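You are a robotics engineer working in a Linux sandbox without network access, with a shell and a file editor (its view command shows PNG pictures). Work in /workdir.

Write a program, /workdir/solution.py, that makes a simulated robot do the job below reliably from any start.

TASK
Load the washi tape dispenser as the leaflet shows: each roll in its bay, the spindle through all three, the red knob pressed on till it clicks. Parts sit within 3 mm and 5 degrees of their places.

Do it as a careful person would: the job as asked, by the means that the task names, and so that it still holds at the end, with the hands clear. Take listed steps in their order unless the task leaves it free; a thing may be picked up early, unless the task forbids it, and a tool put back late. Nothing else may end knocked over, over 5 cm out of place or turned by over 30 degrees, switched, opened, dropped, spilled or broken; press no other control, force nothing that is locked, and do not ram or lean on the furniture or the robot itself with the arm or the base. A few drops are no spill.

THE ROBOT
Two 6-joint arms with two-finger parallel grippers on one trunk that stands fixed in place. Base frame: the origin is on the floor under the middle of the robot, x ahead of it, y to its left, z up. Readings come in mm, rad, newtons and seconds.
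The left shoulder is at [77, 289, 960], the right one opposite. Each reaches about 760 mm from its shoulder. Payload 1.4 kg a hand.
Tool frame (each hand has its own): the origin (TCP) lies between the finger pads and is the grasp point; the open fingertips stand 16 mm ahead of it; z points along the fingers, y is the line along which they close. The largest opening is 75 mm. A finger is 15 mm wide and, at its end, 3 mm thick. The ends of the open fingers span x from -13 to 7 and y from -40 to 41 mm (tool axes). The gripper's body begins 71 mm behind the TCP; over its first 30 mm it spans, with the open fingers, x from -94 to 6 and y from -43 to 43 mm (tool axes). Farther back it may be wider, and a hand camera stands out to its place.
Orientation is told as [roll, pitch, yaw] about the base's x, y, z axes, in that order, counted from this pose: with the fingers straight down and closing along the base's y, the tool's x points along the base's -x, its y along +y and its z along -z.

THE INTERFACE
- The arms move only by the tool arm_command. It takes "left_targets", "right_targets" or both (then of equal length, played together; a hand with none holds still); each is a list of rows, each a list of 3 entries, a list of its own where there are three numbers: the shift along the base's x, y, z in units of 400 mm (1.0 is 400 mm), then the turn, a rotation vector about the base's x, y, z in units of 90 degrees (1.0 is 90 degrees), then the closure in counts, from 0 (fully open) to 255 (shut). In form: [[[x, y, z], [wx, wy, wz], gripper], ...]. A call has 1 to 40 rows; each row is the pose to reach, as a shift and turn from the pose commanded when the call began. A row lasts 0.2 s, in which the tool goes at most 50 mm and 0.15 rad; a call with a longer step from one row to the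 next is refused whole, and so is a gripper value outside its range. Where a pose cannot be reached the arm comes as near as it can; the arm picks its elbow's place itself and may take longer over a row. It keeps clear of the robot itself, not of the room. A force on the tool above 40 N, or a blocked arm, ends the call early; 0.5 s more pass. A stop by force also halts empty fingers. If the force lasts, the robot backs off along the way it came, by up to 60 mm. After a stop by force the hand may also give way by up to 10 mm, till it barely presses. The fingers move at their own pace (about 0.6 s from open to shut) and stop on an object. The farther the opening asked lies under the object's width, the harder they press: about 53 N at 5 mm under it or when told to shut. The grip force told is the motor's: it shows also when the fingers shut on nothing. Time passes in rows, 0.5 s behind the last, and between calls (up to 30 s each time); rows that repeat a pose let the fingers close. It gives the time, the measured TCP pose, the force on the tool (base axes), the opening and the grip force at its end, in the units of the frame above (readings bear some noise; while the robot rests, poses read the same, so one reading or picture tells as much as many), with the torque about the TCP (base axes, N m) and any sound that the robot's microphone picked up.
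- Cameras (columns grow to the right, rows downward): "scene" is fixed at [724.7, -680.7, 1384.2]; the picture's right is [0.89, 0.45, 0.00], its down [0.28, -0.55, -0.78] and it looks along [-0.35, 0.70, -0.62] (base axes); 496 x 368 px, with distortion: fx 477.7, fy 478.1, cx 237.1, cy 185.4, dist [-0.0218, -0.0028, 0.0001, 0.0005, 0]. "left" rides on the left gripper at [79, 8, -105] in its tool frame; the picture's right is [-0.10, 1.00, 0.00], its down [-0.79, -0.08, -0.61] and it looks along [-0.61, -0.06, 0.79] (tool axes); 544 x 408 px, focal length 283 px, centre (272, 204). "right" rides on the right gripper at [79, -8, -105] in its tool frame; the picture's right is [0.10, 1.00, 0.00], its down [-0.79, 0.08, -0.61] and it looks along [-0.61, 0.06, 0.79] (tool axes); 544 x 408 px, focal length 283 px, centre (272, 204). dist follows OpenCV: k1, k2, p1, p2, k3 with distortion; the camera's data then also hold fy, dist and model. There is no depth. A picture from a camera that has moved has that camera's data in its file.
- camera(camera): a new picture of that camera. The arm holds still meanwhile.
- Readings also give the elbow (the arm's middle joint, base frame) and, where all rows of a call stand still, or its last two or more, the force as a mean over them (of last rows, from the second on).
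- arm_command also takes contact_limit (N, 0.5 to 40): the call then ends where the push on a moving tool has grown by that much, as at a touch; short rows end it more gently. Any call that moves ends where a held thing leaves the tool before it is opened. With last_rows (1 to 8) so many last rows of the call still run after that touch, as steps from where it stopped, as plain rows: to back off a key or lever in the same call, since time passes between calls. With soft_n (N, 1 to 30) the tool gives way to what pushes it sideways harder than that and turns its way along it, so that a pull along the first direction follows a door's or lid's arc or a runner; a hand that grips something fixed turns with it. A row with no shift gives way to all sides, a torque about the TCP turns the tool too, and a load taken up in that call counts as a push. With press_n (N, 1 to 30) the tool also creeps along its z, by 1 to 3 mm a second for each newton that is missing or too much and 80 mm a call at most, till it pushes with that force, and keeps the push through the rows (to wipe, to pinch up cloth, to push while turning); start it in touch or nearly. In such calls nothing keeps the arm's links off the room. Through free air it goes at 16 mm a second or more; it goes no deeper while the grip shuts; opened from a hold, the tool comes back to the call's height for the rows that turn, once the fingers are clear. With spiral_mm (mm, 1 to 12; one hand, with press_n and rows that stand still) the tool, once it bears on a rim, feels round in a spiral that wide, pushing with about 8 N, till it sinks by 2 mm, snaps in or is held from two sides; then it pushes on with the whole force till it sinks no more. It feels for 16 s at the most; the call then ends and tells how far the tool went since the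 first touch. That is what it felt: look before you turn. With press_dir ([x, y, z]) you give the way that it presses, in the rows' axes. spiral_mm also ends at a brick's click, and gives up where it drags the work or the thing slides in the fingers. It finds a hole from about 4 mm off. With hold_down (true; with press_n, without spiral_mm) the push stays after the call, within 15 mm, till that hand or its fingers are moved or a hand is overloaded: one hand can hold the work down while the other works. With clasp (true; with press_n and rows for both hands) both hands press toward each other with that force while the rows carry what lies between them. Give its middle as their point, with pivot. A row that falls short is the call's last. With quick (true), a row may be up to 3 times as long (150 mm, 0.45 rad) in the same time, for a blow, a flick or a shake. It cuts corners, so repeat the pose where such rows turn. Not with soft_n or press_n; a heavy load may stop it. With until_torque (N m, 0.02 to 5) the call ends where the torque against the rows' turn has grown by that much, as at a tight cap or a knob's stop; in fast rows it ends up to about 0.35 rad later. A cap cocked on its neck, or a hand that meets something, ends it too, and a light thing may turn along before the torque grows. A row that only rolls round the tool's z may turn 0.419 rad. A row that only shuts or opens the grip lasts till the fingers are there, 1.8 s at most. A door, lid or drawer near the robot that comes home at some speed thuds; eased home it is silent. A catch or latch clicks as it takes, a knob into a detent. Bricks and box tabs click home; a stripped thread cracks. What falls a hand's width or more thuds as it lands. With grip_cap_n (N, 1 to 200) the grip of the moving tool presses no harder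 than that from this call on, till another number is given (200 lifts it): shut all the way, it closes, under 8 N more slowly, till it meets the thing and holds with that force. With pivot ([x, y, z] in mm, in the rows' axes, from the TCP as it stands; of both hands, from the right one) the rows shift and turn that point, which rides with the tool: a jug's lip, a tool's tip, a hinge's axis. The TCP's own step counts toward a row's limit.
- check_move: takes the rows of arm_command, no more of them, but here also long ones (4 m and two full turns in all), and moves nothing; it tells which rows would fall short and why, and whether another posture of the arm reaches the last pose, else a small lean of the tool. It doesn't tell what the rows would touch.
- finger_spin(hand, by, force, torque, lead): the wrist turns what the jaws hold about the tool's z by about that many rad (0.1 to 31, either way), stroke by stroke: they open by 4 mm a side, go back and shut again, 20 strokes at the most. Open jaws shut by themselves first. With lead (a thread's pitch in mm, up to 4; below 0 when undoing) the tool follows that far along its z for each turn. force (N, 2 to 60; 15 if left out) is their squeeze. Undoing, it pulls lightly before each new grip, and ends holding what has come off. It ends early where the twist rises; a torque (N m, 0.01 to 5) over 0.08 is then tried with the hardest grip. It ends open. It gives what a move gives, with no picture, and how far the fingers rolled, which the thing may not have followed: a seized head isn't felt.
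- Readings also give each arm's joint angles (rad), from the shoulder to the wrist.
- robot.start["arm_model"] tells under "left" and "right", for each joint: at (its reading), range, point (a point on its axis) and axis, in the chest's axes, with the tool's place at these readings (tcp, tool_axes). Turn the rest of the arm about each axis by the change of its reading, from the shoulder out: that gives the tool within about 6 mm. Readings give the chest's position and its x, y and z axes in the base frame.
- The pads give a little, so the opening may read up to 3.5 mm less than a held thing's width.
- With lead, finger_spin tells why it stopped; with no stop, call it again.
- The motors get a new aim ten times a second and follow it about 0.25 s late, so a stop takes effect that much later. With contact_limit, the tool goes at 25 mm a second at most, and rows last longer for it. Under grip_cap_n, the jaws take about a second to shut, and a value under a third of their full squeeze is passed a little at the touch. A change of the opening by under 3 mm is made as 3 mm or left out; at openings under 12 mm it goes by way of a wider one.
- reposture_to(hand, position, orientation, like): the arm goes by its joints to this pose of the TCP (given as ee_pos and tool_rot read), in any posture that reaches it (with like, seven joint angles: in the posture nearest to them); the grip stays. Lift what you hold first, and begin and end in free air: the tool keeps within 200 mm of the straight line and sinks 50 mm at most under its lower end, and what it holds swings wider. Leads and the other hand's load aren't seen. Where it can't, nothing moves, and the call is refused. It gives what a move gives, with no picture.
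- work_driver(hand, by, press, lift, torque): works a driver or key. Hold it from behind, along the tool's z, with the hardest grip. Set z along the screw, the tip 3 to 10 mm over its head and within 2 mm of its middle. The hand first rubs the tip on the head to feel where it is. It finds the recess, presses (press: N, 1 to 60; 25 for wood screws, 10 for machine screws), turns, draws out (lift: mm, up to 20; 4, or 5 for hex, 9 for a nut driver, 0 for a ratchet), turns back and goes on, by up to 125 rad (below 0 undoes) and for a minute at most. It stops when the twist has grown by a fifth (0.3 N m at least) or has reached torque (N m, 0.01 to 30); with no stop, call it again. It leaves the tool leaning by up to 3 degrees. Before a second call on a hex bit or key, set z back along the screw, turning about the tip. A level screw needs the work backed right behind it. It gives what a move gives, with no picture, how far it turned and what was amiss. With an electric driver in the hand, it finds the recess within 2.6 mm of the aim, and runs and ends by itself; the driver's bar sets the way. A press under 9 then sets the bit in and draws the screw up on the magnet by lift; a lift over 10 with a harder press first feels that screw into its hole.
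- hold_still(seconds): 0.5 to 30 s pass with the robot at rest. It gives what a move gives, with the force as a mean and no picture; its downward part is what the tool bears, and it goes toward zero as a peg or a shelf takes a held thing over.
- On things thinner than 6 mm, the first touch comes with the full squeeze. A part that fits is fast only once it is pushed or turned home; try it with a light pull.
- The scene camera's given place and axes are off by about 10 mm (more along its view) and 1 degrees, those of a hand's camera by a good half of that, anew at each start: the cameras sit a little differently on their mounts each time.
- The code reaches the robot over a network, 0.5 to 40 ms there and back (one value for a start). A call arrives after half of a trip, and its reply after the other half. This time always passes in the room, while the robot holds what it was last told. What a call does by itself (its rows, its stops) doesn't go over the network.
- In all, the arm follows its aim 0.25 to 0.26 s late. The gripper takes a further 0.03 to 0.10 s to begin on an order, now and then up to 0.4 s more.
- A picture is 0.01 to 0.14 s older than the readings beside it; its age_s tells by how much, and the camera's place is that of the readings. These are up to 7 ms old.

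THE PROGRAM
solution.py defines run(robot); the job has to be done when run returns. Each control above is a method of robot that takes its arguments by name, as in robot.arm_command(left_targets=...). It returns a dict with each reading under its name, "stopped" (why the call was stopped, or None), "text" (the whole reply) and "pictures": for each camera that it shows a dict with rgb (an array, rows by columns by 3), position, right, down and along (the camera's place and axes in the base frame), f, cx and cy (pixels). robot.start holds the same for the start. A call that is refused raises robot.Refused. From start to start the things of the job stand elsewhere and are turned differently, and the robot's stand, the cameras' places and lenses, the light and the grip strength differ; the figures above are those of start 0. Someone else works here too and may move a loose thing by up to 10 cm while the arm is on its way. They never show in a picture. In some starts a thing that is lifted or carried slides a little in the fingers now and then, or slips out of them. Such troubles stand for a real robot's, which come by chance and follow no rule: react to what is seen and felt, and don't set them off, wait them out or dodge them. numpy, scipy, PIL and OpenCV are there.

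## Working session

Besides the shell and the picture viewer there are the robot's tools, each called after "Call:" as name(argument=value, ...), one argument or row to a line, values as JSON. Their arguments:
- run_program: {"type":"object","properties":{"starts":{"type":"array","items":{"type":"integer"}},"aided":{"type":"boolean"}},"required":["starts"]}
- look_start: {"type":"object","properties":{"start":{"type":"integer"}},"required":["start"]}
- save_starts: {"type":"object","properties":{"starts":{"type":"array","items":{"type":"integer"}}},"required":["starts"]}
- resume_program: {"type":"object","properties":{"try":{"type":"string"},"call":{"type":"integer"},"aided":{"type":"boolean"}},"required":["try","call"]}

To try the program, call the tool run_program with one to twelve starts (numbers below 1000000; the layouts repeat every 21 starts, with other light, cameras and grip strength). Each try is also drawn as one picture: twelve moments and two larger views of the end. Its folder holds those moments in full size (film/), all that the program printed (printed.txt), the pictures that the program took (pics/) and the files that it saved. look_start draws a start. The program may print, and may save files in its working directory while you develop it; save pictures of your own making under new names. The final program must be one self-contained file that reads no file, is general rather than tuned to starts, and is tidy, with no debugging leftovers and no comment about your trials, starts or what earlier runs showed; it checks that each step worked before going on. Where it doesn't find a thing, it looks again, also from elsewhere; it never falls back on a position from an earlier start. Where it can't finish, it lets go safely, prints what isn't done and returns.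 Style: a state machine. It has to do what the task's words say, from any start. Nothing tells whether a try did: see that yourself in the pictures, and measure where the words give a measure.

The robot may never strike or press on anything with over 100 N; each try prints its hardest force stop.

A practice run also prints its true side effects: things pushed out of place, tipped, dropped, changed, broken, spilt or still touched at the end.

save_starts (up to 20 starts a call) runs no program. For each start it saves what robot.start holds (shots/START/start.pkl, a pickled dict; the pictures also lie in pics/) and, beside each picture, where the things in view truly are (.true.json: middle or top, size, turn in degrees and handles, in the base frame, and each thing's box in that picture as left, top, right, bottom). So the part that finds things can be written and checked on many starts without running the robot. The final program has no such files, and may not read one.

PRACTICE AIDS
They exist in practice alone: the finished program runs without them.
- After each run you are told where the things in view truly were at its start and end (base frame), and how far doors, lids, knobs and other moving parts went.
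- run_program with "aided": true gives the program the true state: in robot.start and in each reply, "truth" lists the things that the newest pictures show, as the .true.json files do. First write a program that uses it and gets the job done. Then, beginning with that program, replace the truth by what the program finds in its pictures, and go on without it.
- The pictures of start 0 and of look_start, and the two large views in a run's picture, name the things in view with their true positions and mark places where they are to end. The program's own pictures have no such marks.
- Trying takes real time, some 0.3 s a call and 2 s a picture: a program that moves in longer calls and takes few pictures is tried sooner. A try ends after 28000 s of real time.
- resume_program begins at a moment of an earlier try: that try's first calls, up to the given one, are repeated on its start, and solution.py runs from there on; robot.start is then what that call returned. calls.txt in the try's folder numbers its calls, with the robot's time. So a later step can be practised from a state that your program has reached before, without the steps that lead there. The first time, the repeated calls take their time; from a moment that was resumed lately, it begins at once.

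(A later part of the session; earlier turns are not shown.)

```bash
cd /workdir; cat src/a_geom.py src/b_arm.py src/c_solid.py
```

```text
from dataclasses import dataclass

import cv2
import numpy as np
from scipy.spatial import ConvexHull
from scipy.spatial.distance import cdist
from scipy.spatial.transform import Rotation

DEG = np.pi / 180
HANDS = ("left", "right")
UP = np.array([0.0, 0.0, 1.0])
FINGERS_DOWN = np.diag([-1.0, 1.0, -1.0])


# ---------------------------------------------------------------- geometry

def unit(v):
    v = np.asarray(v, float)
    return v / np.linalg.norm(v)


def wrap(angle):
    return (angle + np.pi) % (2 * np.pi) - np.pi


def rot(vector):
    return cv2.Rodrigues(np.asarray(vector, float))[0]


def rotvec(R):
    return Rotation.from_matrix(R).as_rotvec()


def about(axis, angle):
    """Rotations about axis 0, 1 or 2; the angle may be an array."""
    angle = np.asarray(angle, float)
    i, j = (axis + 1) % 3, (axis + 2) % 3
    R = np.zeros(angle.shape + (3, 3))
    R[..., axis, axis] = 1
    R[..., i, i] = R[..., j, j] = np.cos(angle)
    R[..., j, i] = np.sin(angle)
    R[..., i, j] = -R[..., j, i]
    return R


def pose(R=np.eye(3), p=(0, 0, 0)):
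    R, p = np.asarray(R, float), np.asarray(p, float)
    M = np.zeros(np.broadcast_shapes(R.shape[:-2], p.shape[:-1]) + (4, 4))
    M[..., :3, :3], M[..., :3, 3], M[..., 3, 3] = R, p, 1
    return M


def shift(x, y, z):
    return pose(p=(x, y, z))


def inv(M):
    Rt = np.swapaxes(M[..., :3, :3], -1, -2)
    return pose(Rt, -(Rt @ M[..., :3, 3:])[..., 0])


def apply(M, points):
    return np.asarray(points, float) @ np.swapaxes(M[..., :3, :3], -1, -2) + M[..., None, :3, 3]


def twist(d):
    return pose(rot(d[3:]), d[:3])


def untwist(M):
    return np.r_[M[:3, 3], rotvec(M[:3, :3])]


def gap(A, B):
    """Distance and angle between two poses."""
    d = untwist(inv(A) @ B)
    return np.linalg.norm(d[:3]), np.linalg.norm(d[3:])


def heading(M):
    return np.arctan2(M[..., 1, 0], M[..., 0, 0])


def line(A, B, step, turn=0.1):
    """Poses on the straight way from A (left out) to B."""
    w, d = rotvec(B[:3, :3] @ A[:3, :3].T), B[:3, 3] - A[:3, 3]
    n = max(1, int(np.ceil(max(np.linalg.norm(d) / step, np.linalg.norm(w) / turn))))
    return np.array([pose(rot(w * t) @ A[:3, :3], A[:3, 3] + d * t) for t in np.arange(1, n + 1) / n])


def hand_turn(azimuth, tilt, roll=0.0):
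    """Tool rotation whose camera faces `azimuth`. A positive tilt lowers the camera's side of the
    hand, a negative one the far side; roll leans the hand about the level line along `azimuth`."""
    return about(2, azimuth) @ about(0, roll) @ about(1, -np.asarray(tilt, float)) @ FINGERS_DOWN


# ---------------------------------------------------------------- arms

class Stopped(Exception):
    """A move ended early."""


class Arm:
    """Kinematics of one arm, its estimated errors and what its joints' friction has shown."""

    JOINTS = [0, 1, 3, 4, 5, 6]
    FRICTION = np.array([5, 15, 13, 10, 7, 7]) * 1e-3       # half the dead band, rad
    WORKSPACE = shift(500, 0, 750)

    def __init__(self, start, hand):
        model = start["arm_model"][hand]
        self.hand, self.side = hand, 1 if hand == "left" else -1
        chest = pose(np.array(start["chest axes"]).T, start["chest position"])
        point = apply(chest, np.array(model["point"])[self.JOINTS])
        tcp = apply(chest, [model["tcp"]])[0]
        self.limits = np.array(model["range"])[self.JOINTS]
        at = np.array(model["at"])[self.JOINTS]
        self.base = np.r_[point[0, :2], point[1, 2]]
        plane = (point - self.base) @ about(2, -self.side * at[0])
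        self.shoulder = plane[1, 0]
        self.upper = np.linalg.norm(plane[2] - plane[1])
        fore = (plane[3] - plane[2]) @ about(1, at[1] + at[2])
        self.fore, self.bend = np.hypot(fore[0], fore[2]), np.arctan2(fore[0], fore[2])
        along = about(1, at[1:4].sum() - np.pi)[:, 2]
        self.neck = (plane[3] - plane[4]) @ along
        wrist = point[3] - about(2, -self.side * at[0]) @ along * self.neck
        self.offset = np.array(model["tool_axes"]) @ chest[:3, :3].T @ (tcp - wrist)

        self.error = np.zeros(18)                           # joint zeros, base, tool
        self.slack = np.array([-self.FRICTION, self.FRICTION])   # command minus rest, going down and up
        self.closure = 0
        self.read(start)
        self.aim = self.q.copy()
        self.mount = self.given_mount = inv(self.reading) @ picture_pose(start["pictures"][hand])

    def read(self, reply):
        h = self.hand
        R = Rotation.from_euler("xyz", reply[h + "_tool_rot"]).as_matrix() @ FINGERS_DOWN
        self.reading = pose(R, reply[h + "_ee_pos"])
        self.q = self.motor_joints(self.reading)
        self.width = reply[h + "_gripper_width"]
        self.force = np.array(reply[h + "_wrist_force"])

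    def links(self, q):
        """Elbow, end of the forearm, wrist and tool pose at these joint angles."""
        q = np.asarray(q)
        yaw, pitch = about(2, -self.side * q[..., 0]), q[..., 1:4].sum(-1) - np.pi

        def leaning(angle):
            return (yaw @ about(1, angle))[..., 2]
        elbow = self.base + yaw[..., 0] * self.shoulder + leaning(q[..., 1]) * self.upper
        end = elbow + leaning(q[..., 1] + q[..., 2] + self.bend) * self.fore
        wrist = end - leaning(pitch) * self.neck
        R = (yaw @ about(1, pitch) @ about(0, self.side * (q[..., 4] - np.pi / 2))
             @ about(2, self.side * q[..., 5]) @ FINGERS_DOWN)
        return elbow, end, wrist, pose(R, wrist + R @ self.offset)

    def motor_pose(self, q):
        return self.links(q)[3]

    def motor_joints(self, M):
        """Joint angles for tool poses as the motors tell them; beyond reach the elbow is out of range."""
        wrist = M[..., :3, 3] - M[..., :3, :3] @ self.offset - self.base
        yaw = np.arctan2(wrist[..., 1], wrist[..., 0])
        R = about(2, -yaw) @ M[..., :3, :3] @ FINGERS_DOWN
        pitch = np.arctan2(R[..., 0, 2], R[..., 2, 2])
        x = np.hypot(wrist[..., 0], wrist[..., 1]) - self.shoulder + self.neck * np.sin(pitch)
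        z = wrist[..., 2] + self.neck * np.cos(pitch)
        c = (x * x + z * z - self.upper ** 2 - self.fore ** 2) / (2 * self.upper * self.fore)
        knee = np.arccos(np.clip(c, -1, 1))
        q2 = np.arctan2(x, z) - np.arctan2(self.fore * np.sin(knee), self.upper + self.fore * np.cos(knee))
        q3 = knee - self.bend - np.maximum(c - 1, 0)
        q5 = np.pi / 2 - self.side * np.arcsin(np.clip(R[..., 1, 2], -1, 1))
        q6 = self.side * np.arctan2(R[..., 1, 0], R[..., 1, 1])
        return np.stack([-self.side * yaw, q2, q3, wrap(pitch + np.pi - q2 - q3), q5, q6], -1)

    def frames(self, error):
        return self.WORKSPACE @ twist(error[6:12]) @ inv(self.WORKSPACE), twist(error[12:])

    def tool(self, q=None, error=None):
        """Where the hand truly is at these motor angles."""
        error = self.error if error is None else error
        base, tip = self.frames(error)
        return base @ self.motor_pose((self.q if q is None else q) + error[:6]) @ tip

    def joints(self, M):
        base, tip = self.frames(self.error)
        return self.motor_joints(inv(base) @ M @ inv(tip)) - self.error[:6]

    def room(self, q):
        """How far the joints keep from their limits and from the outstretched arm, in rad."""
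        low = np.maximum(self.limits[:, 0], [-9, -9, 0.55, -9, 0.3, -9])
        high = np.minimum(self.limits[:, 1], [9, 9, 9, 9, np.pi - 0.3, 9])
        return np.minimum(q - low, high - q).min(-1)

    def jacobian(self, q):
        M = self.motor_pose(q)
        moved = self.motor_pose(q + 1e-5 * np.eye(6))
        return np.c_[moved[:, :3, 3] - M[:3, 3], rotvec(moved[:, :3, :3] @ M[:3, :3].T)].T / 1e-5

    def aims(self, path):
        """Commands that make the joints follow the path: each leads its joint by the dead band."""
        lead, at, out = self.aim - self.q, self.q, []
        for q in path:
            moves = np.abs(q - at) > 4e-4
            lead = np.where(moves, np.where(q > at, self.slack[1], self.slack[0]), lead)
            at = np.where(moves, q, at)
            out.append(at + lead)
        return out

    def learn(self, before, last_step):
        """Note where the joints that have just moved came to rest behind their command."""
        for j in np.flatnonzero((np.abs(last_step) > 4e-4) & ((self.q - before) * np.sign(last_step) > -1)):
            way = int(last_step[j] > 0)
            self.slack[way, j] += 0.7 * (self.aim[j] - self.q[j] - self.slack[way, j])


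class Body:
    """Moves the arms by their joints."""

    def __init__(self, robot):
        self.robot = robot
        self.arms = {h: Arm(robot.start, h) for h in HANDS}
        self.reply = robot.start

    def take(self, reply):
        self.reply = reply
        for arm in self.arms.values():
            arm.read(reply)

    def send(self, aims, **options):
        """Play joint commands, given for one arm or both."""
        count = max(len(a) for a in aims.values())
        aims = {arm: np.array([arm.aim, *a, *[a[-1]] * (count - len(a))]) for arm, a in aims.items()}
        steps = np.zeros(count)
        for arm, a in aims.items():
            M = arm.motor_pose(a)
            steps = np.maximum(steps, [max(d / 45, w / 0.135) for d, w in map(gap, M[:-1], M[1:])])
        times = np.concatenate([i + np.arange(1, n + 1) / n for i, n in enumerate(steps.astype(int) + 1)])
        for first in range(0, len(times), 40):
            rows, ends = {}, {}
            for arm, a in aims.items():
                q = np.array([np.interp(times[first:first + 40], np.arange(count + 1), c) for c in a.T]).T
                M, now = arm.motor_pose(q), arm.motor_pose(arm.aim)
                shifts, turns = (M[:, :3, 3] - now[:3, 3]) / 400, rotvec(M[:, :3, :3] @ now[:3, :3].T) / (np.pi / 2)
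                rows[arm.hand + "_targets"] = [[s, w, arm.closure] for s, w in zip(shifts.tolist(), turns.tolist())]
                ends[arm] = q[-1]
            self.take(self.robot.arm_command(**rows, **options))
            for arm, q in ends.items():
                arm.aim = arm.q.copy() if self.reply["stopped"] else q
            if self.reply["stopped"]:
                raise Stopped(self.reply["stopped"])


# ---------------------------------------------------------------- shapes

class Solid:
    """Convex pieces, with points along their edges to match against pictures."""

    def __init__(self):
        self.corners, self.planes = [], []
        self.edges = np.zeros((0, 14))      # point, tangent, normals of both faces, sharpness, weight
        self.faces = np.zeros((0, 6))       # point, normal

    def add(self, corners, weight=1.0, step=2.5):
        corners = np.asarray(corners, float)
        hull = ConvexHull(corners)
        self.corners.append(corners)
        self.planes.append(np.unique(hull.equations.round(4), axis=0))
        normals, rows = hull.equations[:, :3], []
        for (i, k), j in np.ndenumerate(hull.neighbors):
            bend = normals[i] @ normals[j]
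            if weight and j > i and bend < 0.99999:
                a, b = corners[np.delete(hull.simplices[i], k)]
                length = np.linalg.norm(b - a)
                n = int(length / step) + 1
                rows += [[*(a + (b - a) * (t + 0.5) / n), *(b - a) / length, *normals[i], *normals[j],
                          bend < 0.6, weight * length / n] for t in range(n)]
        self.edges = np.vstack([self.edges, *rows])
        triangles, dice = corners[hull.simplices], np.random.default_rng(0)
        areas = np.linalg.norm(np.cross(triangles[:, 1] - triangles[:, 0], triangles[:, 2] - triangles[:, 0]), axis=1)
        picks = dice.choice(len(areas), int(weight * min(hull.area / 25, 250)), p=areas / areas.sum())
        points = (dice.dirichlet([1, 1, 1], len(picks))[..., None] * triangles[picks]).sum(1)
        self.faces = np.vstack([self.faces, np.c_[points, normals[picks]]])
        return self

    def block(self, x, y, z, weight=1.0):
        return self.add([(a, b, c) for a in x for b in y for c in z], weight)

    def prism(self, x, outline, weight=1.0):
        return self.add([(a, b, c) for a in x for b, c in outline], weight)

    def lathe(self, profile, weight=1.0):
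        return self.add([(x, *p) for x, r in profile for p in circle(r, 32)], weight)

    def ring(self, x, facing, radius, centre=(0, 0), weight=1.0):
        """A circle drawn on a face that looks along x."""
        n = int(2.5 * radius)
        rows = [[x, *(centre + radius * p), 0, -p[1], p[0], facing, 0, 0, facing, 0, 0, 1, weight * 2.5]
                for p in circle(1, n)]
        self.edges = np.vstack([self.edges, rows])
        return self

    def hides(self, eye, points, margin=-0.15):
        """Which points lie in or behind the solid, seen from the eye."""
        hidden = np.zeros(len(points), bool)
        for planes in self.planes:
            rate = (points - eye) @ planes[:, :3].T + 1e-9
            t = (margin - planes[:, :3] @ eye - planes[:, 3]) / rate
            hidden |= np.where(rate > 0, t, 1).min(1).clip(max=1) > np.where(rate < 0, t, 0).max(1).clip(min=0)
        return hidden

    def distance(self, points):
        """Distance of the points from the solid, never too high; negative inside."""
        corners = np.vstack(self.corners)
        out = np.maximum(corners.min(0) - points, points - corners.max(0)).max(-1)
        near = out < 70
        out[near] = np.min([(points[near] @ p[:, :3].T + p[:, 3]).max(1) for p in self.planes], 0)
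        return out

    def skin(self, eye):
        """Points on the faces that the eye sees."""
        points = self.faces[((eye - self.faces[:, :3]) * self.faces[:, 3:]).sum(1) > 0, :3]
        return points[~self.hides(eye, points)]

    def visible(self, eye):
        e = self.edges
        one, two = (((eye - e[:, :3]) * e[:, k:k + 3]).sum(1) > 0 for k in (6, 9))
        e = e[(one != two) | (one & (e[:, 12] > 0))]
        return e[~self.hides(eye, e[:, :3])]


def circle(radius, n, first=0.0, last=None):
    t = np.linspace(first, first + 2 * np.pi if last is None else last, n, endpoint=last is not None)
    return radius * np.c_[np.cos(t), np.sin(t)]


# The stand's frame lies on the table under its middle; x runs along the spindle from the knob's
# side to the head's side, and the cutter is at -y. A part's x is its axis; the knob's points to its mouth.
AXIS = np.array([9.0, 43.0])
INNER, OUTER = 38.5, 50.5                   # faces of the uprights
ROLL_RADIUS = 24.0
ROLLS = {"teal": (21.0, -27.0), "pink": (16.0, -2.5), "yellow": (26.0, 24.5)}   # width, middle of the bay
KNOB_RADIUS, KNOB_LENGTH = 14.0, 18.0
HEAD_RADIUS, HEAD_LENGTH, SHAFT_RADIUS, SHAFT_LENGTH, PIN_RADIUS, PIN_LENGTH = 14.0, 16.0, 7.0, 103.5, 4.5, 10.5
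REST_HEIGHT = 24.0


def stand_solid():
    s = Solid().block((-66, 66), (-48.9, 48.9), (6.1, 14)).block((-50.4, 50.4), (-45.8, -36.4), (31.3, 34.1))
    arch = AXIS + np.vstack([[(y, z) for y in (-27.8, 27.8) for z in (-29, -26)], circle(21, 18, 0.24, np.pi - 0.24)])
    for k in (-1, 1):
        s.prism((k * INNER, k * OUTER), arch).block((k * 39, k * 49), (-45, -37), (14, 31.3))
        s.ring(k * INNER, -k, 9.3, AXIS, 0.5).ring(k * OUTER, k, 9.3, AXIS, 0.5)
        s.prism((-INNER - 1, INNER + 1), AXIS + [(0, -31), (k * 25, -31), (k * 25, -14.5), (k * 21, -14.5)], 0.5)
    for x in (-13.5, 8.5):
        s.add([(x + dx, AXIS[0] + dy, z) for dy in (-23.2, 23.2)
               for dx, z in ((-2, 13), (2, 13), (-2, 28), (2, 28), (0, 32))], 0.5)
    return s


def roll_solid(width, cores=(16.8, 15.0)):
    s = Solid().lathe([(-width / 2, ROLL_RADIUS), (width / 2, ROLL_RADIUS)])
    for k in (-1, 1):
        for radius in cores:
            s.ring(k * width / 2, k, radius, weight=0.7)
    return s


def knob_solid(c=1.6, d=0.8):
    r, x = KNOB_RADIUS, KNOB_LENGTH / 2
    return Solid().lathe([(-x, r - c), (c - x, r), (x - d, r), (x, r - d)]).ring(x, 1, 5.5)


def spindle_solid():
    """Its origin is the middle of the head, and x points to the pin."""
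    x, r = HEAD_LENGTH / 2, HEAD_RADIUS
    end = x + SHAFT_LENGTH
    s = Solid().lathe([(-x, r - 1.5), (1.5 - x, r), (x - 1.5, r), (x, r - 1.5)])
    s.lathe([(x - 1, SHAFT_RADIUS), (end - 2.2, SHAFT_RADIUS), (end, SHAFT_RADIUS - 2.2)])
    return s.lathe([(end - 1, PIN_RADIUS), (end + PIN_LENGTH - 1, PIN_RADIUS), (end + PIN_LENGTH, PIN_RADIUS - 1)])


# A finger in the tool frame, from the tip up: front corner (x, z), back corner (x, z), thickness.
FINGER = [((7, 16), (-6, 15), 2.5), ((7, -12), (-28, -11), 7), ((7, -28), (-40, -27), 13.5),
          ((7, -53), (-52, -43), 25), ((7, -62), (-52, -62), 25)]


def hand_solid(width):
    s, half = Solid(), width / 2
    for k in (-1, 1):
        for piece in (FINGER[:2], FINGER[1:3], FINGER[2:]):
            s.add([(x, k * (half + y), z) for *ends, thick in piece for x, z in ends for y in (0, thick)], 0)
    s.block((-95, 7), (-half - 35, half + 35), (-72, -61), 0).block((-94, 7), (-43, 43), (-101, -71), 0)
    return s.block((-76, -12), (-32, 32), (-200, -101), 0)


# The outline of the right hand's open fingers as its camera sees it: x, y from the pad, z.
FINGER_OUTLINES = [
    (1, [(-41.3, 23.9, -61.9), (7, 24.2, -61.7), (6.1, 25.1, -53.2), (6.4, 19.9, -41.6), (7.1, 13.4, -28.3),
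         (7.2, 6.5, -12.1), (8.3, 1.1, 13.2), (4.8, 0.1, 16.9), (-6.3, -0.3, 14.8), (-28.4, 0.2, -11.4),
         (-52.3, 1, -42.9)]),
    (-1, [(4.1, 34.6, -73.2), (3.4, 34.9, -63), (6.9, 31.8, -63.3), (6.9, 13.7, -63.3)]),
    (-1, [(-40.8, -1, -34.7), (-27.3, -0.8, -11.7), (-4.8, -0.1, 15.3), (7.2, 0, 13.8), (6.5, -3, 15.5),
          (6.4, -7.6, -10.7), (7, -13, -24.9), (6.1, -24, -49.2), (4.6, -25.1, -67), (-52.8, -34.8, -60.8)]),
    (0, [(-0.8, 19.9, -69.8), (-0.6, -3.1, -69.8)])]


def finger_outline(side, width):
    """Points on the outline of the fingers, and its direction there."""
    points, tangents = [], []
    for moves, corners in FINGER_OUTLINES:
        corners = (np.array(corners) + [0, moves * width / 2, 0]) * [1, -side, 1]
        for a, b in zip(corners[:-1], corners[1:]):
            n = int(np.linalg.norm(b - a) / 2.5) + 1
            points += [a + (b - a) * (t + 0.5) / n for t in range(n)]
            tangents += [-side * unit(b - a)] * n
    return np.array(points), np.array(tangents)
```

```bash
cd /workdir; cat src/d_view.py src/e_world.py
```

```text
# ---------------------------------------------------------------- pictures

def picture_pose(picture):
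    U, _, V = np.linalg.svd(np.array([picture["right"], picture["down"], picture["along"]]).T)
    return pose(U @ V, picture["position"])


# Ranges of hue, saturation and brightness, with the table taken as white.
COLOURS = {"stand": [(8, 34), (0.22, 1), (0, 0.65)], "teal": [(150, 195), (0.15, 1), (0.1, 9)],
           "pink": [(-35, 5), (0.13, 0.42), (0.35, 9)], "yellow": [(39, 68), (0.36, 1), (0.3, 9)],
           "spindle": [(26, 44), (0.2, 0.52), (0.55, 9)], "knob": [(-8, 14), (0.42, 1), (0.2, 9)],
           "table": [(-99, 399), (-1, 0.13), (0.35, 9)]}
CELL = 4.0
GRID = np.moveaxis(np.mgrid[140:860:CELL, -520:520:CELL], 0, -1)    # the ground within reach


class View:
    """One picture of a hand's camera. Poses handed to it are in the camera's frame."""

    def __init__(self, picture, arm, arms=()):
        self.arm, self.width = arm, arm.width
        self.q = arm.motor_joints(picture_pose(picture) @ inv(arm.given_mount))
        self.postures = [(a, self.q if a is arm else a.q, a.width) for a in arms]
        self.f = np.array([picture["f"], picture.get("fy", picture["f"])])
        self.centre = np.array([picture["cx"], picture["cy"]]) - 0.5
        self.image = cv2.GaussianBlur(np.asarray(picture["rgb"], np.float32), (0, 0), 0.6)
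        self.size = np.array(self.image.shape[1::-1])
        self.cache = {}

    def camera(self, error=None):
        return self.arm.tool(self.q, error) @ self.arm.mount

    def project(self, points):
        return points[..., :2] / np.maximum(points[..., 2:], 1) * self.f + self.centre

    def inside(self, uv, margin=3):
        return ((uv > margin) & (uv < self.size - 1 - margin)).all(-1)

    def sample(self, image, uv):
        return cv2.remap(image, np.asarray(uv, np.float32), None, cv2.INTER_LINEAR, borderMode=cv2.BORDER_REPLICATE)

    def normals(self, points, tangents):
        """Pixels of edge points, the edges' normals there and the pixels to a millimetre along them."""
        uv = self.project(points)
        t = self.project(points + tangents) - uv
        scale = np.linalg.norm(t, axis=-1) + 1e-9
        return uv, t[..., ::-1] * [-1, 1] / scale[..., None], scale

    def sees(self, points, others):
        seen = (points[:, 2] > 25) & self.inside(self.project(points))
        for other, place, margin in others:
            back = inv(place)
            seen[seen] = ~other.hides(back[:3, 3], apply(back, points[seen]), margin)
        return seen

    def outline(self, solid, M, others):
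        """The solid's edge points that are in sight, with pixels, normals and length in pixels."""
        edges = solid.visible(inv(M)[:3, 3])
        points = apply(M, edges[:, :3])
        seen = self.sees(points, others)
        edges = edges[seen]
        uv, normals, scale = self.normals(points[seen], edges[:, 3:6] @ M[:3, :3].T)
        return edges[:, :3], uv, normals, edges[:, 13] * scale

    def silhouette(self, solid, M):
        mask = np.zeros(self.image.shape[:2], np.uint8)
        for corners in solid.corners:
            points = apply(M, corners)
            if points[:, 2].max() > 20:
                uv = self.project(np.c_[points[:, :2], points[:, 2].clip(min=5)]).clip(-2e4, 2e4)
                cv2.fillConvexPoly(mask, cv2.convexHull((uv * 8).astype(np.int32)), 1, shift=3)
        return mask

    def colour(self, name):
        """How much each pixel has the colour of this thing."""
        if "hsv" not in self.cache:
            soft = cv2.GaussianBlur(self.image, (0, 0), 0.7)
            glare = ((soft[..., :1] - 235) / 15).clip(0, 1)
            hsv = cv2.cvtColor(np.float32(soft / self.arm.white), cv2.COLOR_RGB2HSV)
            hsv[..., 0] = (hsv[..., 0] + 60) % 360 - 60
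            self.cache["hsv"] = hsv, glare
        if name not in self.cache:
            (hsv, glare), (low, high) = self.cache["hsv"], np.float32(COLOURS[name]).T
            if name != "table":             # glare pales a colour and turns it toward yellow
                low, high = low * (1 - glare * np.float32([0, 0.4, 0])), high + glare * np.float32([25, 0, 0])
            depth = np.minimum(hsv - low, high - hsv) / np.float32([5, 0.06, 0.12])
            self.cache[name] = (depth.min(2) + 0.5).clip(0, 1)
        return self.cache[name]

    def clear_of(self, others):
        mask = sum(self.silhouette(solid, M) for solid, M, _ in others)
        return np.float32(cv2.dilate(mask, np.ones((5, 5))) == 0)

    def at(self, image, points):
        """The image's values where these points of the room are seen, and zero outside it."""
        uv = self.project(apply(inv(self.camera()), points))
        return cv2.remap(image, np.float32(uv), None, cv2.INTER_LINEAR)

    def from_above(self, image, height):
        return self.at(image, np.dstack([GRID, np.full(GRID.shape[:2], height)]))

    def steps(self, uv, normals, reach, rising=False):
        """Places and strengths of the steps of colour along each normal."""
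        offsets = np.arange(-reach - 1, reach + 1.1, 0.5)
        grid = uv[:, None] + offsets[:, None] * normals[:, None]
        along = normals[:, None, ::-1] * [1, -1]
        colours = sum(self.sample(self.image, grid + k * along) for k in (-1.2, 0, 1.2)) / 3
        change = colours[:, 2:] - colours[:, :-2]
        size = change.mean(2).clip(min=0) * 1.7 if rising else np.linalg.norm(change, axis=2)
        a, b, c = size[:, :-2], size[:, 1:-1], size[:, 2:]
        peak = (b > a) & (b >= c)
        k = b / (3 + 0.05 * colours[:, 2:-2].mean(2))
        places = offsets[2:-2] + peak * 0.25 * (a - c) / np.minimum(a - 2 * b + c, -1e-6)
        return places, peak * k * k / (1 + k * k) * (0.5 + k.clip(max=6) / 12)

    def pull(self, M, points, uv, normals, length, steps, blur):
        """Least squares terms that draw the points of a thing at M to the steps, and how well they agree."""
        places, strength = steps
        seen = apply(M, points)
        miss = places - ((self.project(seen) - uv) * normals).sum(1)[:, None]
        near = strength * np.exp(-0.5 * (miss / blur) ** 2)
        total = near.sum(1)
        weight = total / (total + 0.25) * length / 5 / (blur ** 2 + 0.1)
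        n = normals * self.f
        g = np.c_[n, -(n * seen[:, :2]).sum(1) / seen[:, 2]] / seen[:, 2:] @ M[:3, :3]
        J = np.c_[g, np.cross(points, g)]
        return (J.T @ (J * weight[:, None]), J.T @ (weight * (near * miss).sum(1) / (total + 1e-9)),
                near.max(1) @ length / length.sum())

    def fit(self, solid, M, expected, spread, others, blurs):
        """Fit a solid's edges to the picture from pose M on; `spread` is the covariance of `expected`."""
        prior = np.linalg.inv(spread)
        for blur in blurs:
            points, uv, normals, length = self.outline(solid, M, others)
            if length.sum() < 20:
                return None
            steps = self.steps(uv, normals, int(2.5 * blur + 1.5))
            for _ in range(4):
                H, g, _ = self.pull(M, points, uv, normals, length, steps, blur)
                M = M @ twist(np.linalg.solve(H + prior, g + prior @ untwist(inv(M) @ expected)))
        return (M, *self.pull(M, points, uv, normals, length, steps, 0.8))

    def patch(self, thing, M, others):
        """Pixels of points on the thing's faces that are in sight."""
        points = apply(M, thing.solid.skin(inv(M)[:3, 3]))
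        return self.project(points[self.sees(points, others)])

    def slide(self, thing, M, others, reach):
        """Slide a thing across the picture to where its edges and its colour meet the picture's best."""
        if "directions" not in self.cache:
            soft = cv2.GaussianBlur(self.image, (0, 0), 1.0)
            gx, gy = (cv2.Sobel(soft, -1, k, 1 - k) / (16 + 0.24 * soft.mean(2, keepdims=True)) for k in (1, 0))
            maps = [((gx * float(c) + gy * float(s)) ** 2).sum(2) for c, s in circle(1, 16)[:8]]
            maps = [cv2.GaussianBlur(m / (1 + m), (0, 0), 1.3) for m in maps]
            self.cache["directions"] = [np.pad(m - 0.7 * o, 60) for m, o in zip(maps, maps[4:] + maps[:4])]
        _, uv, normals, length = self.outline(thing.solid, M, others)
        patch, reach = self.patch(thing, M, others), int(min(reach, 60))
        if length.sum() < 20 or len(patch) < 5:
            return 0, M

        def window(image, pixel):
            x, y = np.round(pixel).astype(int) + 60
            return image[y - reach:y + reach + 1, x - reach:x + reach + 1]
        ways = np.round(np.arctan2(normals[:, 1], normals[:, 0]) * 8 / np.pi).astype(int) % 8
        some, colour = range(0, len(uv), len(uv) // 200 + 1), np.pad(self.colour(thing.name), 60)
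        total = sum(length[i] * window(self.cache["directions"][ways[i]], uv[i]) for i in some) / (length[some].sum() + 20)
        total *= 0.1 + np.mean([window(colour, p) for p in patch[::len(patch) // 60 + 1]], 0)
        best = np.array(np.unravel_index(total.argmax(), total.shape))[::-1] - reach
        a, b = (unit([*(uv.mean(0) + d - self.centre) / self.f, 1]) for d in (0, best))
        return total.max(), pose(rot(np.cross(a, b))) @ M


def locate_camera(arm, views):
    """Find where the camera sits on the hand from the outline of the open fingers."""
    view, given = views[0], inv(arm.given_mount)
    points, tangents = finger_outline(arm.side, view.width)
    light = cv2.GaussianBlur(np.mean([np.log(v.image.mean(2) + 10) for v in views], 0), (0, 0), 2.5)
    grid = np.mgrid[-20:21:2, -20:21:2, -20:21:2].reshape(3, -1).T
    uv, normals, _ = view.normals(apply(given, points) + grid[:, None], tangents @ given[:3, :3].T)
    rise = (view.sample(light, uv + 4 * normals) - view.sample(light, uv - 4 * normals)).clip(-0.6, 0.6)
    M = shift(*grid[(rise * view.inside(uv)).mean(1).argmax()]) @ given
    prior = np.diag([0, 0, 0, 1, 1, 1]) * 10 / (0.6 * DEG) ** 2
    for blur in (4, 3, 2, 1.5, 1, 0.7, 0.7):
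        uv, normals, scale = view.normals(apply(M, points), tangents @ M[:3, :3].T)
        terms = [v.pull(M, points, uv, normals, 2.5 * scale * view.inside(uv) / len(views),
                        v.steps(uv, normals, int(3 * blur + 1), rising=True), blur) for v in views]
        H, g, agreement = (sum(t) for t in zip(*terms))
        M = M @ twist(np.linalg.solve(H + prior, g + prior @ untwist(inv(M) @ given)))
    arm.mount = inv(M)
    return agreement / len(views)


# ---------------------------------------------------------------- what is where

FLAT = pose(about(1, np.pi / 2))            # a part lying with its x downward


class Thing:
    def __init__(self, name, solid, slot):
        self.name, self.solid, self.slot = name, solid, slot
        self.parent = None                  # the table, an arm or the stand
        self.origin = None                  # pose in the parent's frame; None while it is not found


class Estimate:
    """Kalman filter over the errors of both arms, the table's height and the poses of the things."""

    ARM_SPREAD = np.r_[np.array([1.2, 1.2, 1.2, 1.5, 1.5, 3]) * DEG, 3, 3, 3, [0.7 * DEG] * 3]
    PLAY = np.r_[[0.7] * 3, [0.3 * DEG] * 3]                # the part of an arm's error that changes as it moves
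    TABLE = 36

    def __init__(self, arms):
        self.arms = list(arms)
        solids = {"stand": stand_solid(), **{name: roll_solid(ROLLS[name][0]) for name in ROLLS},
                  "spindle": spindle_solid(), "knob": knob_solid()}
        self.things = {n: Thing(n, s, np.arange(6) + 37 + 6 * i) for i, (n, s) in enumerate(solids.items())}
        self.stand = self.things["stand"]
        self.x = np.zeros(37 + 6 * len(solids))
        self.x[self.TABLE] = 740
        self.P = np.diag(np.r_[np.tile(np.r_[self.ARM_SPREAD, self.PLAY], 2), 15, np.ones(6 * len(solids))] ** 2)
        self.slots = {arm: np.arange(18) + 18 * i for i, arm in enumerate(self.arms)}
        self.last_q = {arm: arm.q for arm in self.arms}

    @property
    def table(self):
        return self.x[self.TABLE]

    def save(self):
        return self.x.copy(), self.P.copy(), dict(self.last_q), [(t.parent, t.origin) for t in self.things.values()]

    def restore(self, state):
        self.x, self.P, self.last_q = state[0].copy(), state[1].copy(), dict(state[2])
        for thing, place in zip(self.things.values(), state[3]):
            thing.parent, thing.origin = place
        for arm in self.arms:
            arm.error = self.x[self.slots[arm]]

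    def frame(self, parent, x):
        if parent is None:
            return shift(0, 0, x[self.TABLE])
        return parent.tool(error=x[self.slots[parent]]) if isinstance(parent, Arm) else self.pose(parent, x)

    def pose(self, thing, x=None):
        x = self.x if x is None else x
        return self.frame(thing.parent, x) @ thing.origin @ twist(x[thing.slot])

    def put(self, thing, M, shifts, turns, parent=None):
        """Set a thing's pose anew, with its uncertainty along and about the parent's axes."""
        thing.parent, thing.origin = parent, inv(self.frame(parent, self.x)) @ M
        self.x[thing.slot] = self.P[thing.slot] = self.P[:, thing.slot] = 0
        self.loosen(thing, shifts, turns)

    def lay(self, thing, M, shift_by, turn_by):
        self.put(thing, M, (shift_by, shift_by, 0.15), (0.1 * DEG, 0.1 * DEG, turn_by))

    def doubt(self, thing, shifts, turns):
        R = np.kron(np.eye(2), thing.origin[:3, :3])
        return R.T @ np.diag(np.r_[shifts, turns] ** 2.0) @ R

    def loosen(self, thing, shifts, turns):
        self.P[np.ix_(thing.slot, thing.slot)] += self.doubt(thing, shifts, turns)

    def age(self, arm, q):
        """Forget as much of the arm's play as it has moved."""
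        keep = np.exp(-np.abs(q - self.last_q[arm]).max() / 0.6 - 0.01)
        k = self.slots[arm][12:]
        self.x[k] *= keep
        self.P[k] *= keep
        self.P[:, k] *= keep
        self.P[k, k] += (1 - keep ** 2) * self.PLAY ** 2
        self.last_q[arm], arm.error = q, self.x[self.slots[arm]]

    def expect(self, view, thing):
        """The thing's pose in the camera's frame and its derivative by the state."""
        def relative(x):
            return inv(view.camera(x[self.slots[view.arm]])) @ self.pose(thing, x)
        used, link = [self.TABLE, *self.slots[view.arm]], thing
        while isinstance(link, Thing):
            used, link = used + [*link.slot], link.parent
        M, J = relative(self.x), np.zeros((6, len(self.x)))
        for i in {*used, *self.slots.get(link, [])}:
            D = inv(M) @ relative(self.x + 1e-6 * (np.arange(len(self.x)) == i))
            J[:, i] = np.array([*D[:3, 3], D[2, 1], D[0, 2], D[1, 0]]) / 1e-6
        return M, J

    def innovation(self, thing, expected, J, fit):
        """Gain terms of a fit, and how surprising it is."""
        M, H, g = fit[:3]
        ray = np.r_[inv(M)[:3, 3] * 0.004, 0, 0, 0]
        spin = 0.15 * DEG if thing is self.stand else 3.0
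        floor = np.diag(np.r_[0.1, 0.1, 0.1, spin, 0.15 * DEG, 0.15 * DEG] ** 2) + np.outer(ray, ray)
        residual = g + H @ untwist(inv(expected) @ M)
        soften = np.linalg.inv(np.eye(6) + H @ (J @ self.P @ J.T + floor))
        miss = np.linalg.solve(H + 1e-3 * np.diag([1, 1, 1, 300, 300, 300]), residual)
        return soften @ H, soften @ residual, miss @ soften @ H @ miss

    def update(self, thing, expected, J, fit):
        H, g, _ = self.innovation(thing, expected, J, fit)
        K = self.P @ J.T
        self.x += K @ g
        self.P -= K @ H @ K.T
        self.P = (self.P + self.P.T) / 2
        for other in self.things.values():
            if other.origin is not None:
                other.origin = other.origin @ twist(self.x[other.slot])
                self.x[other.slot] = 0
        for arm in self.arms:
            arm.error = self.x[self.slots[arm]]
```

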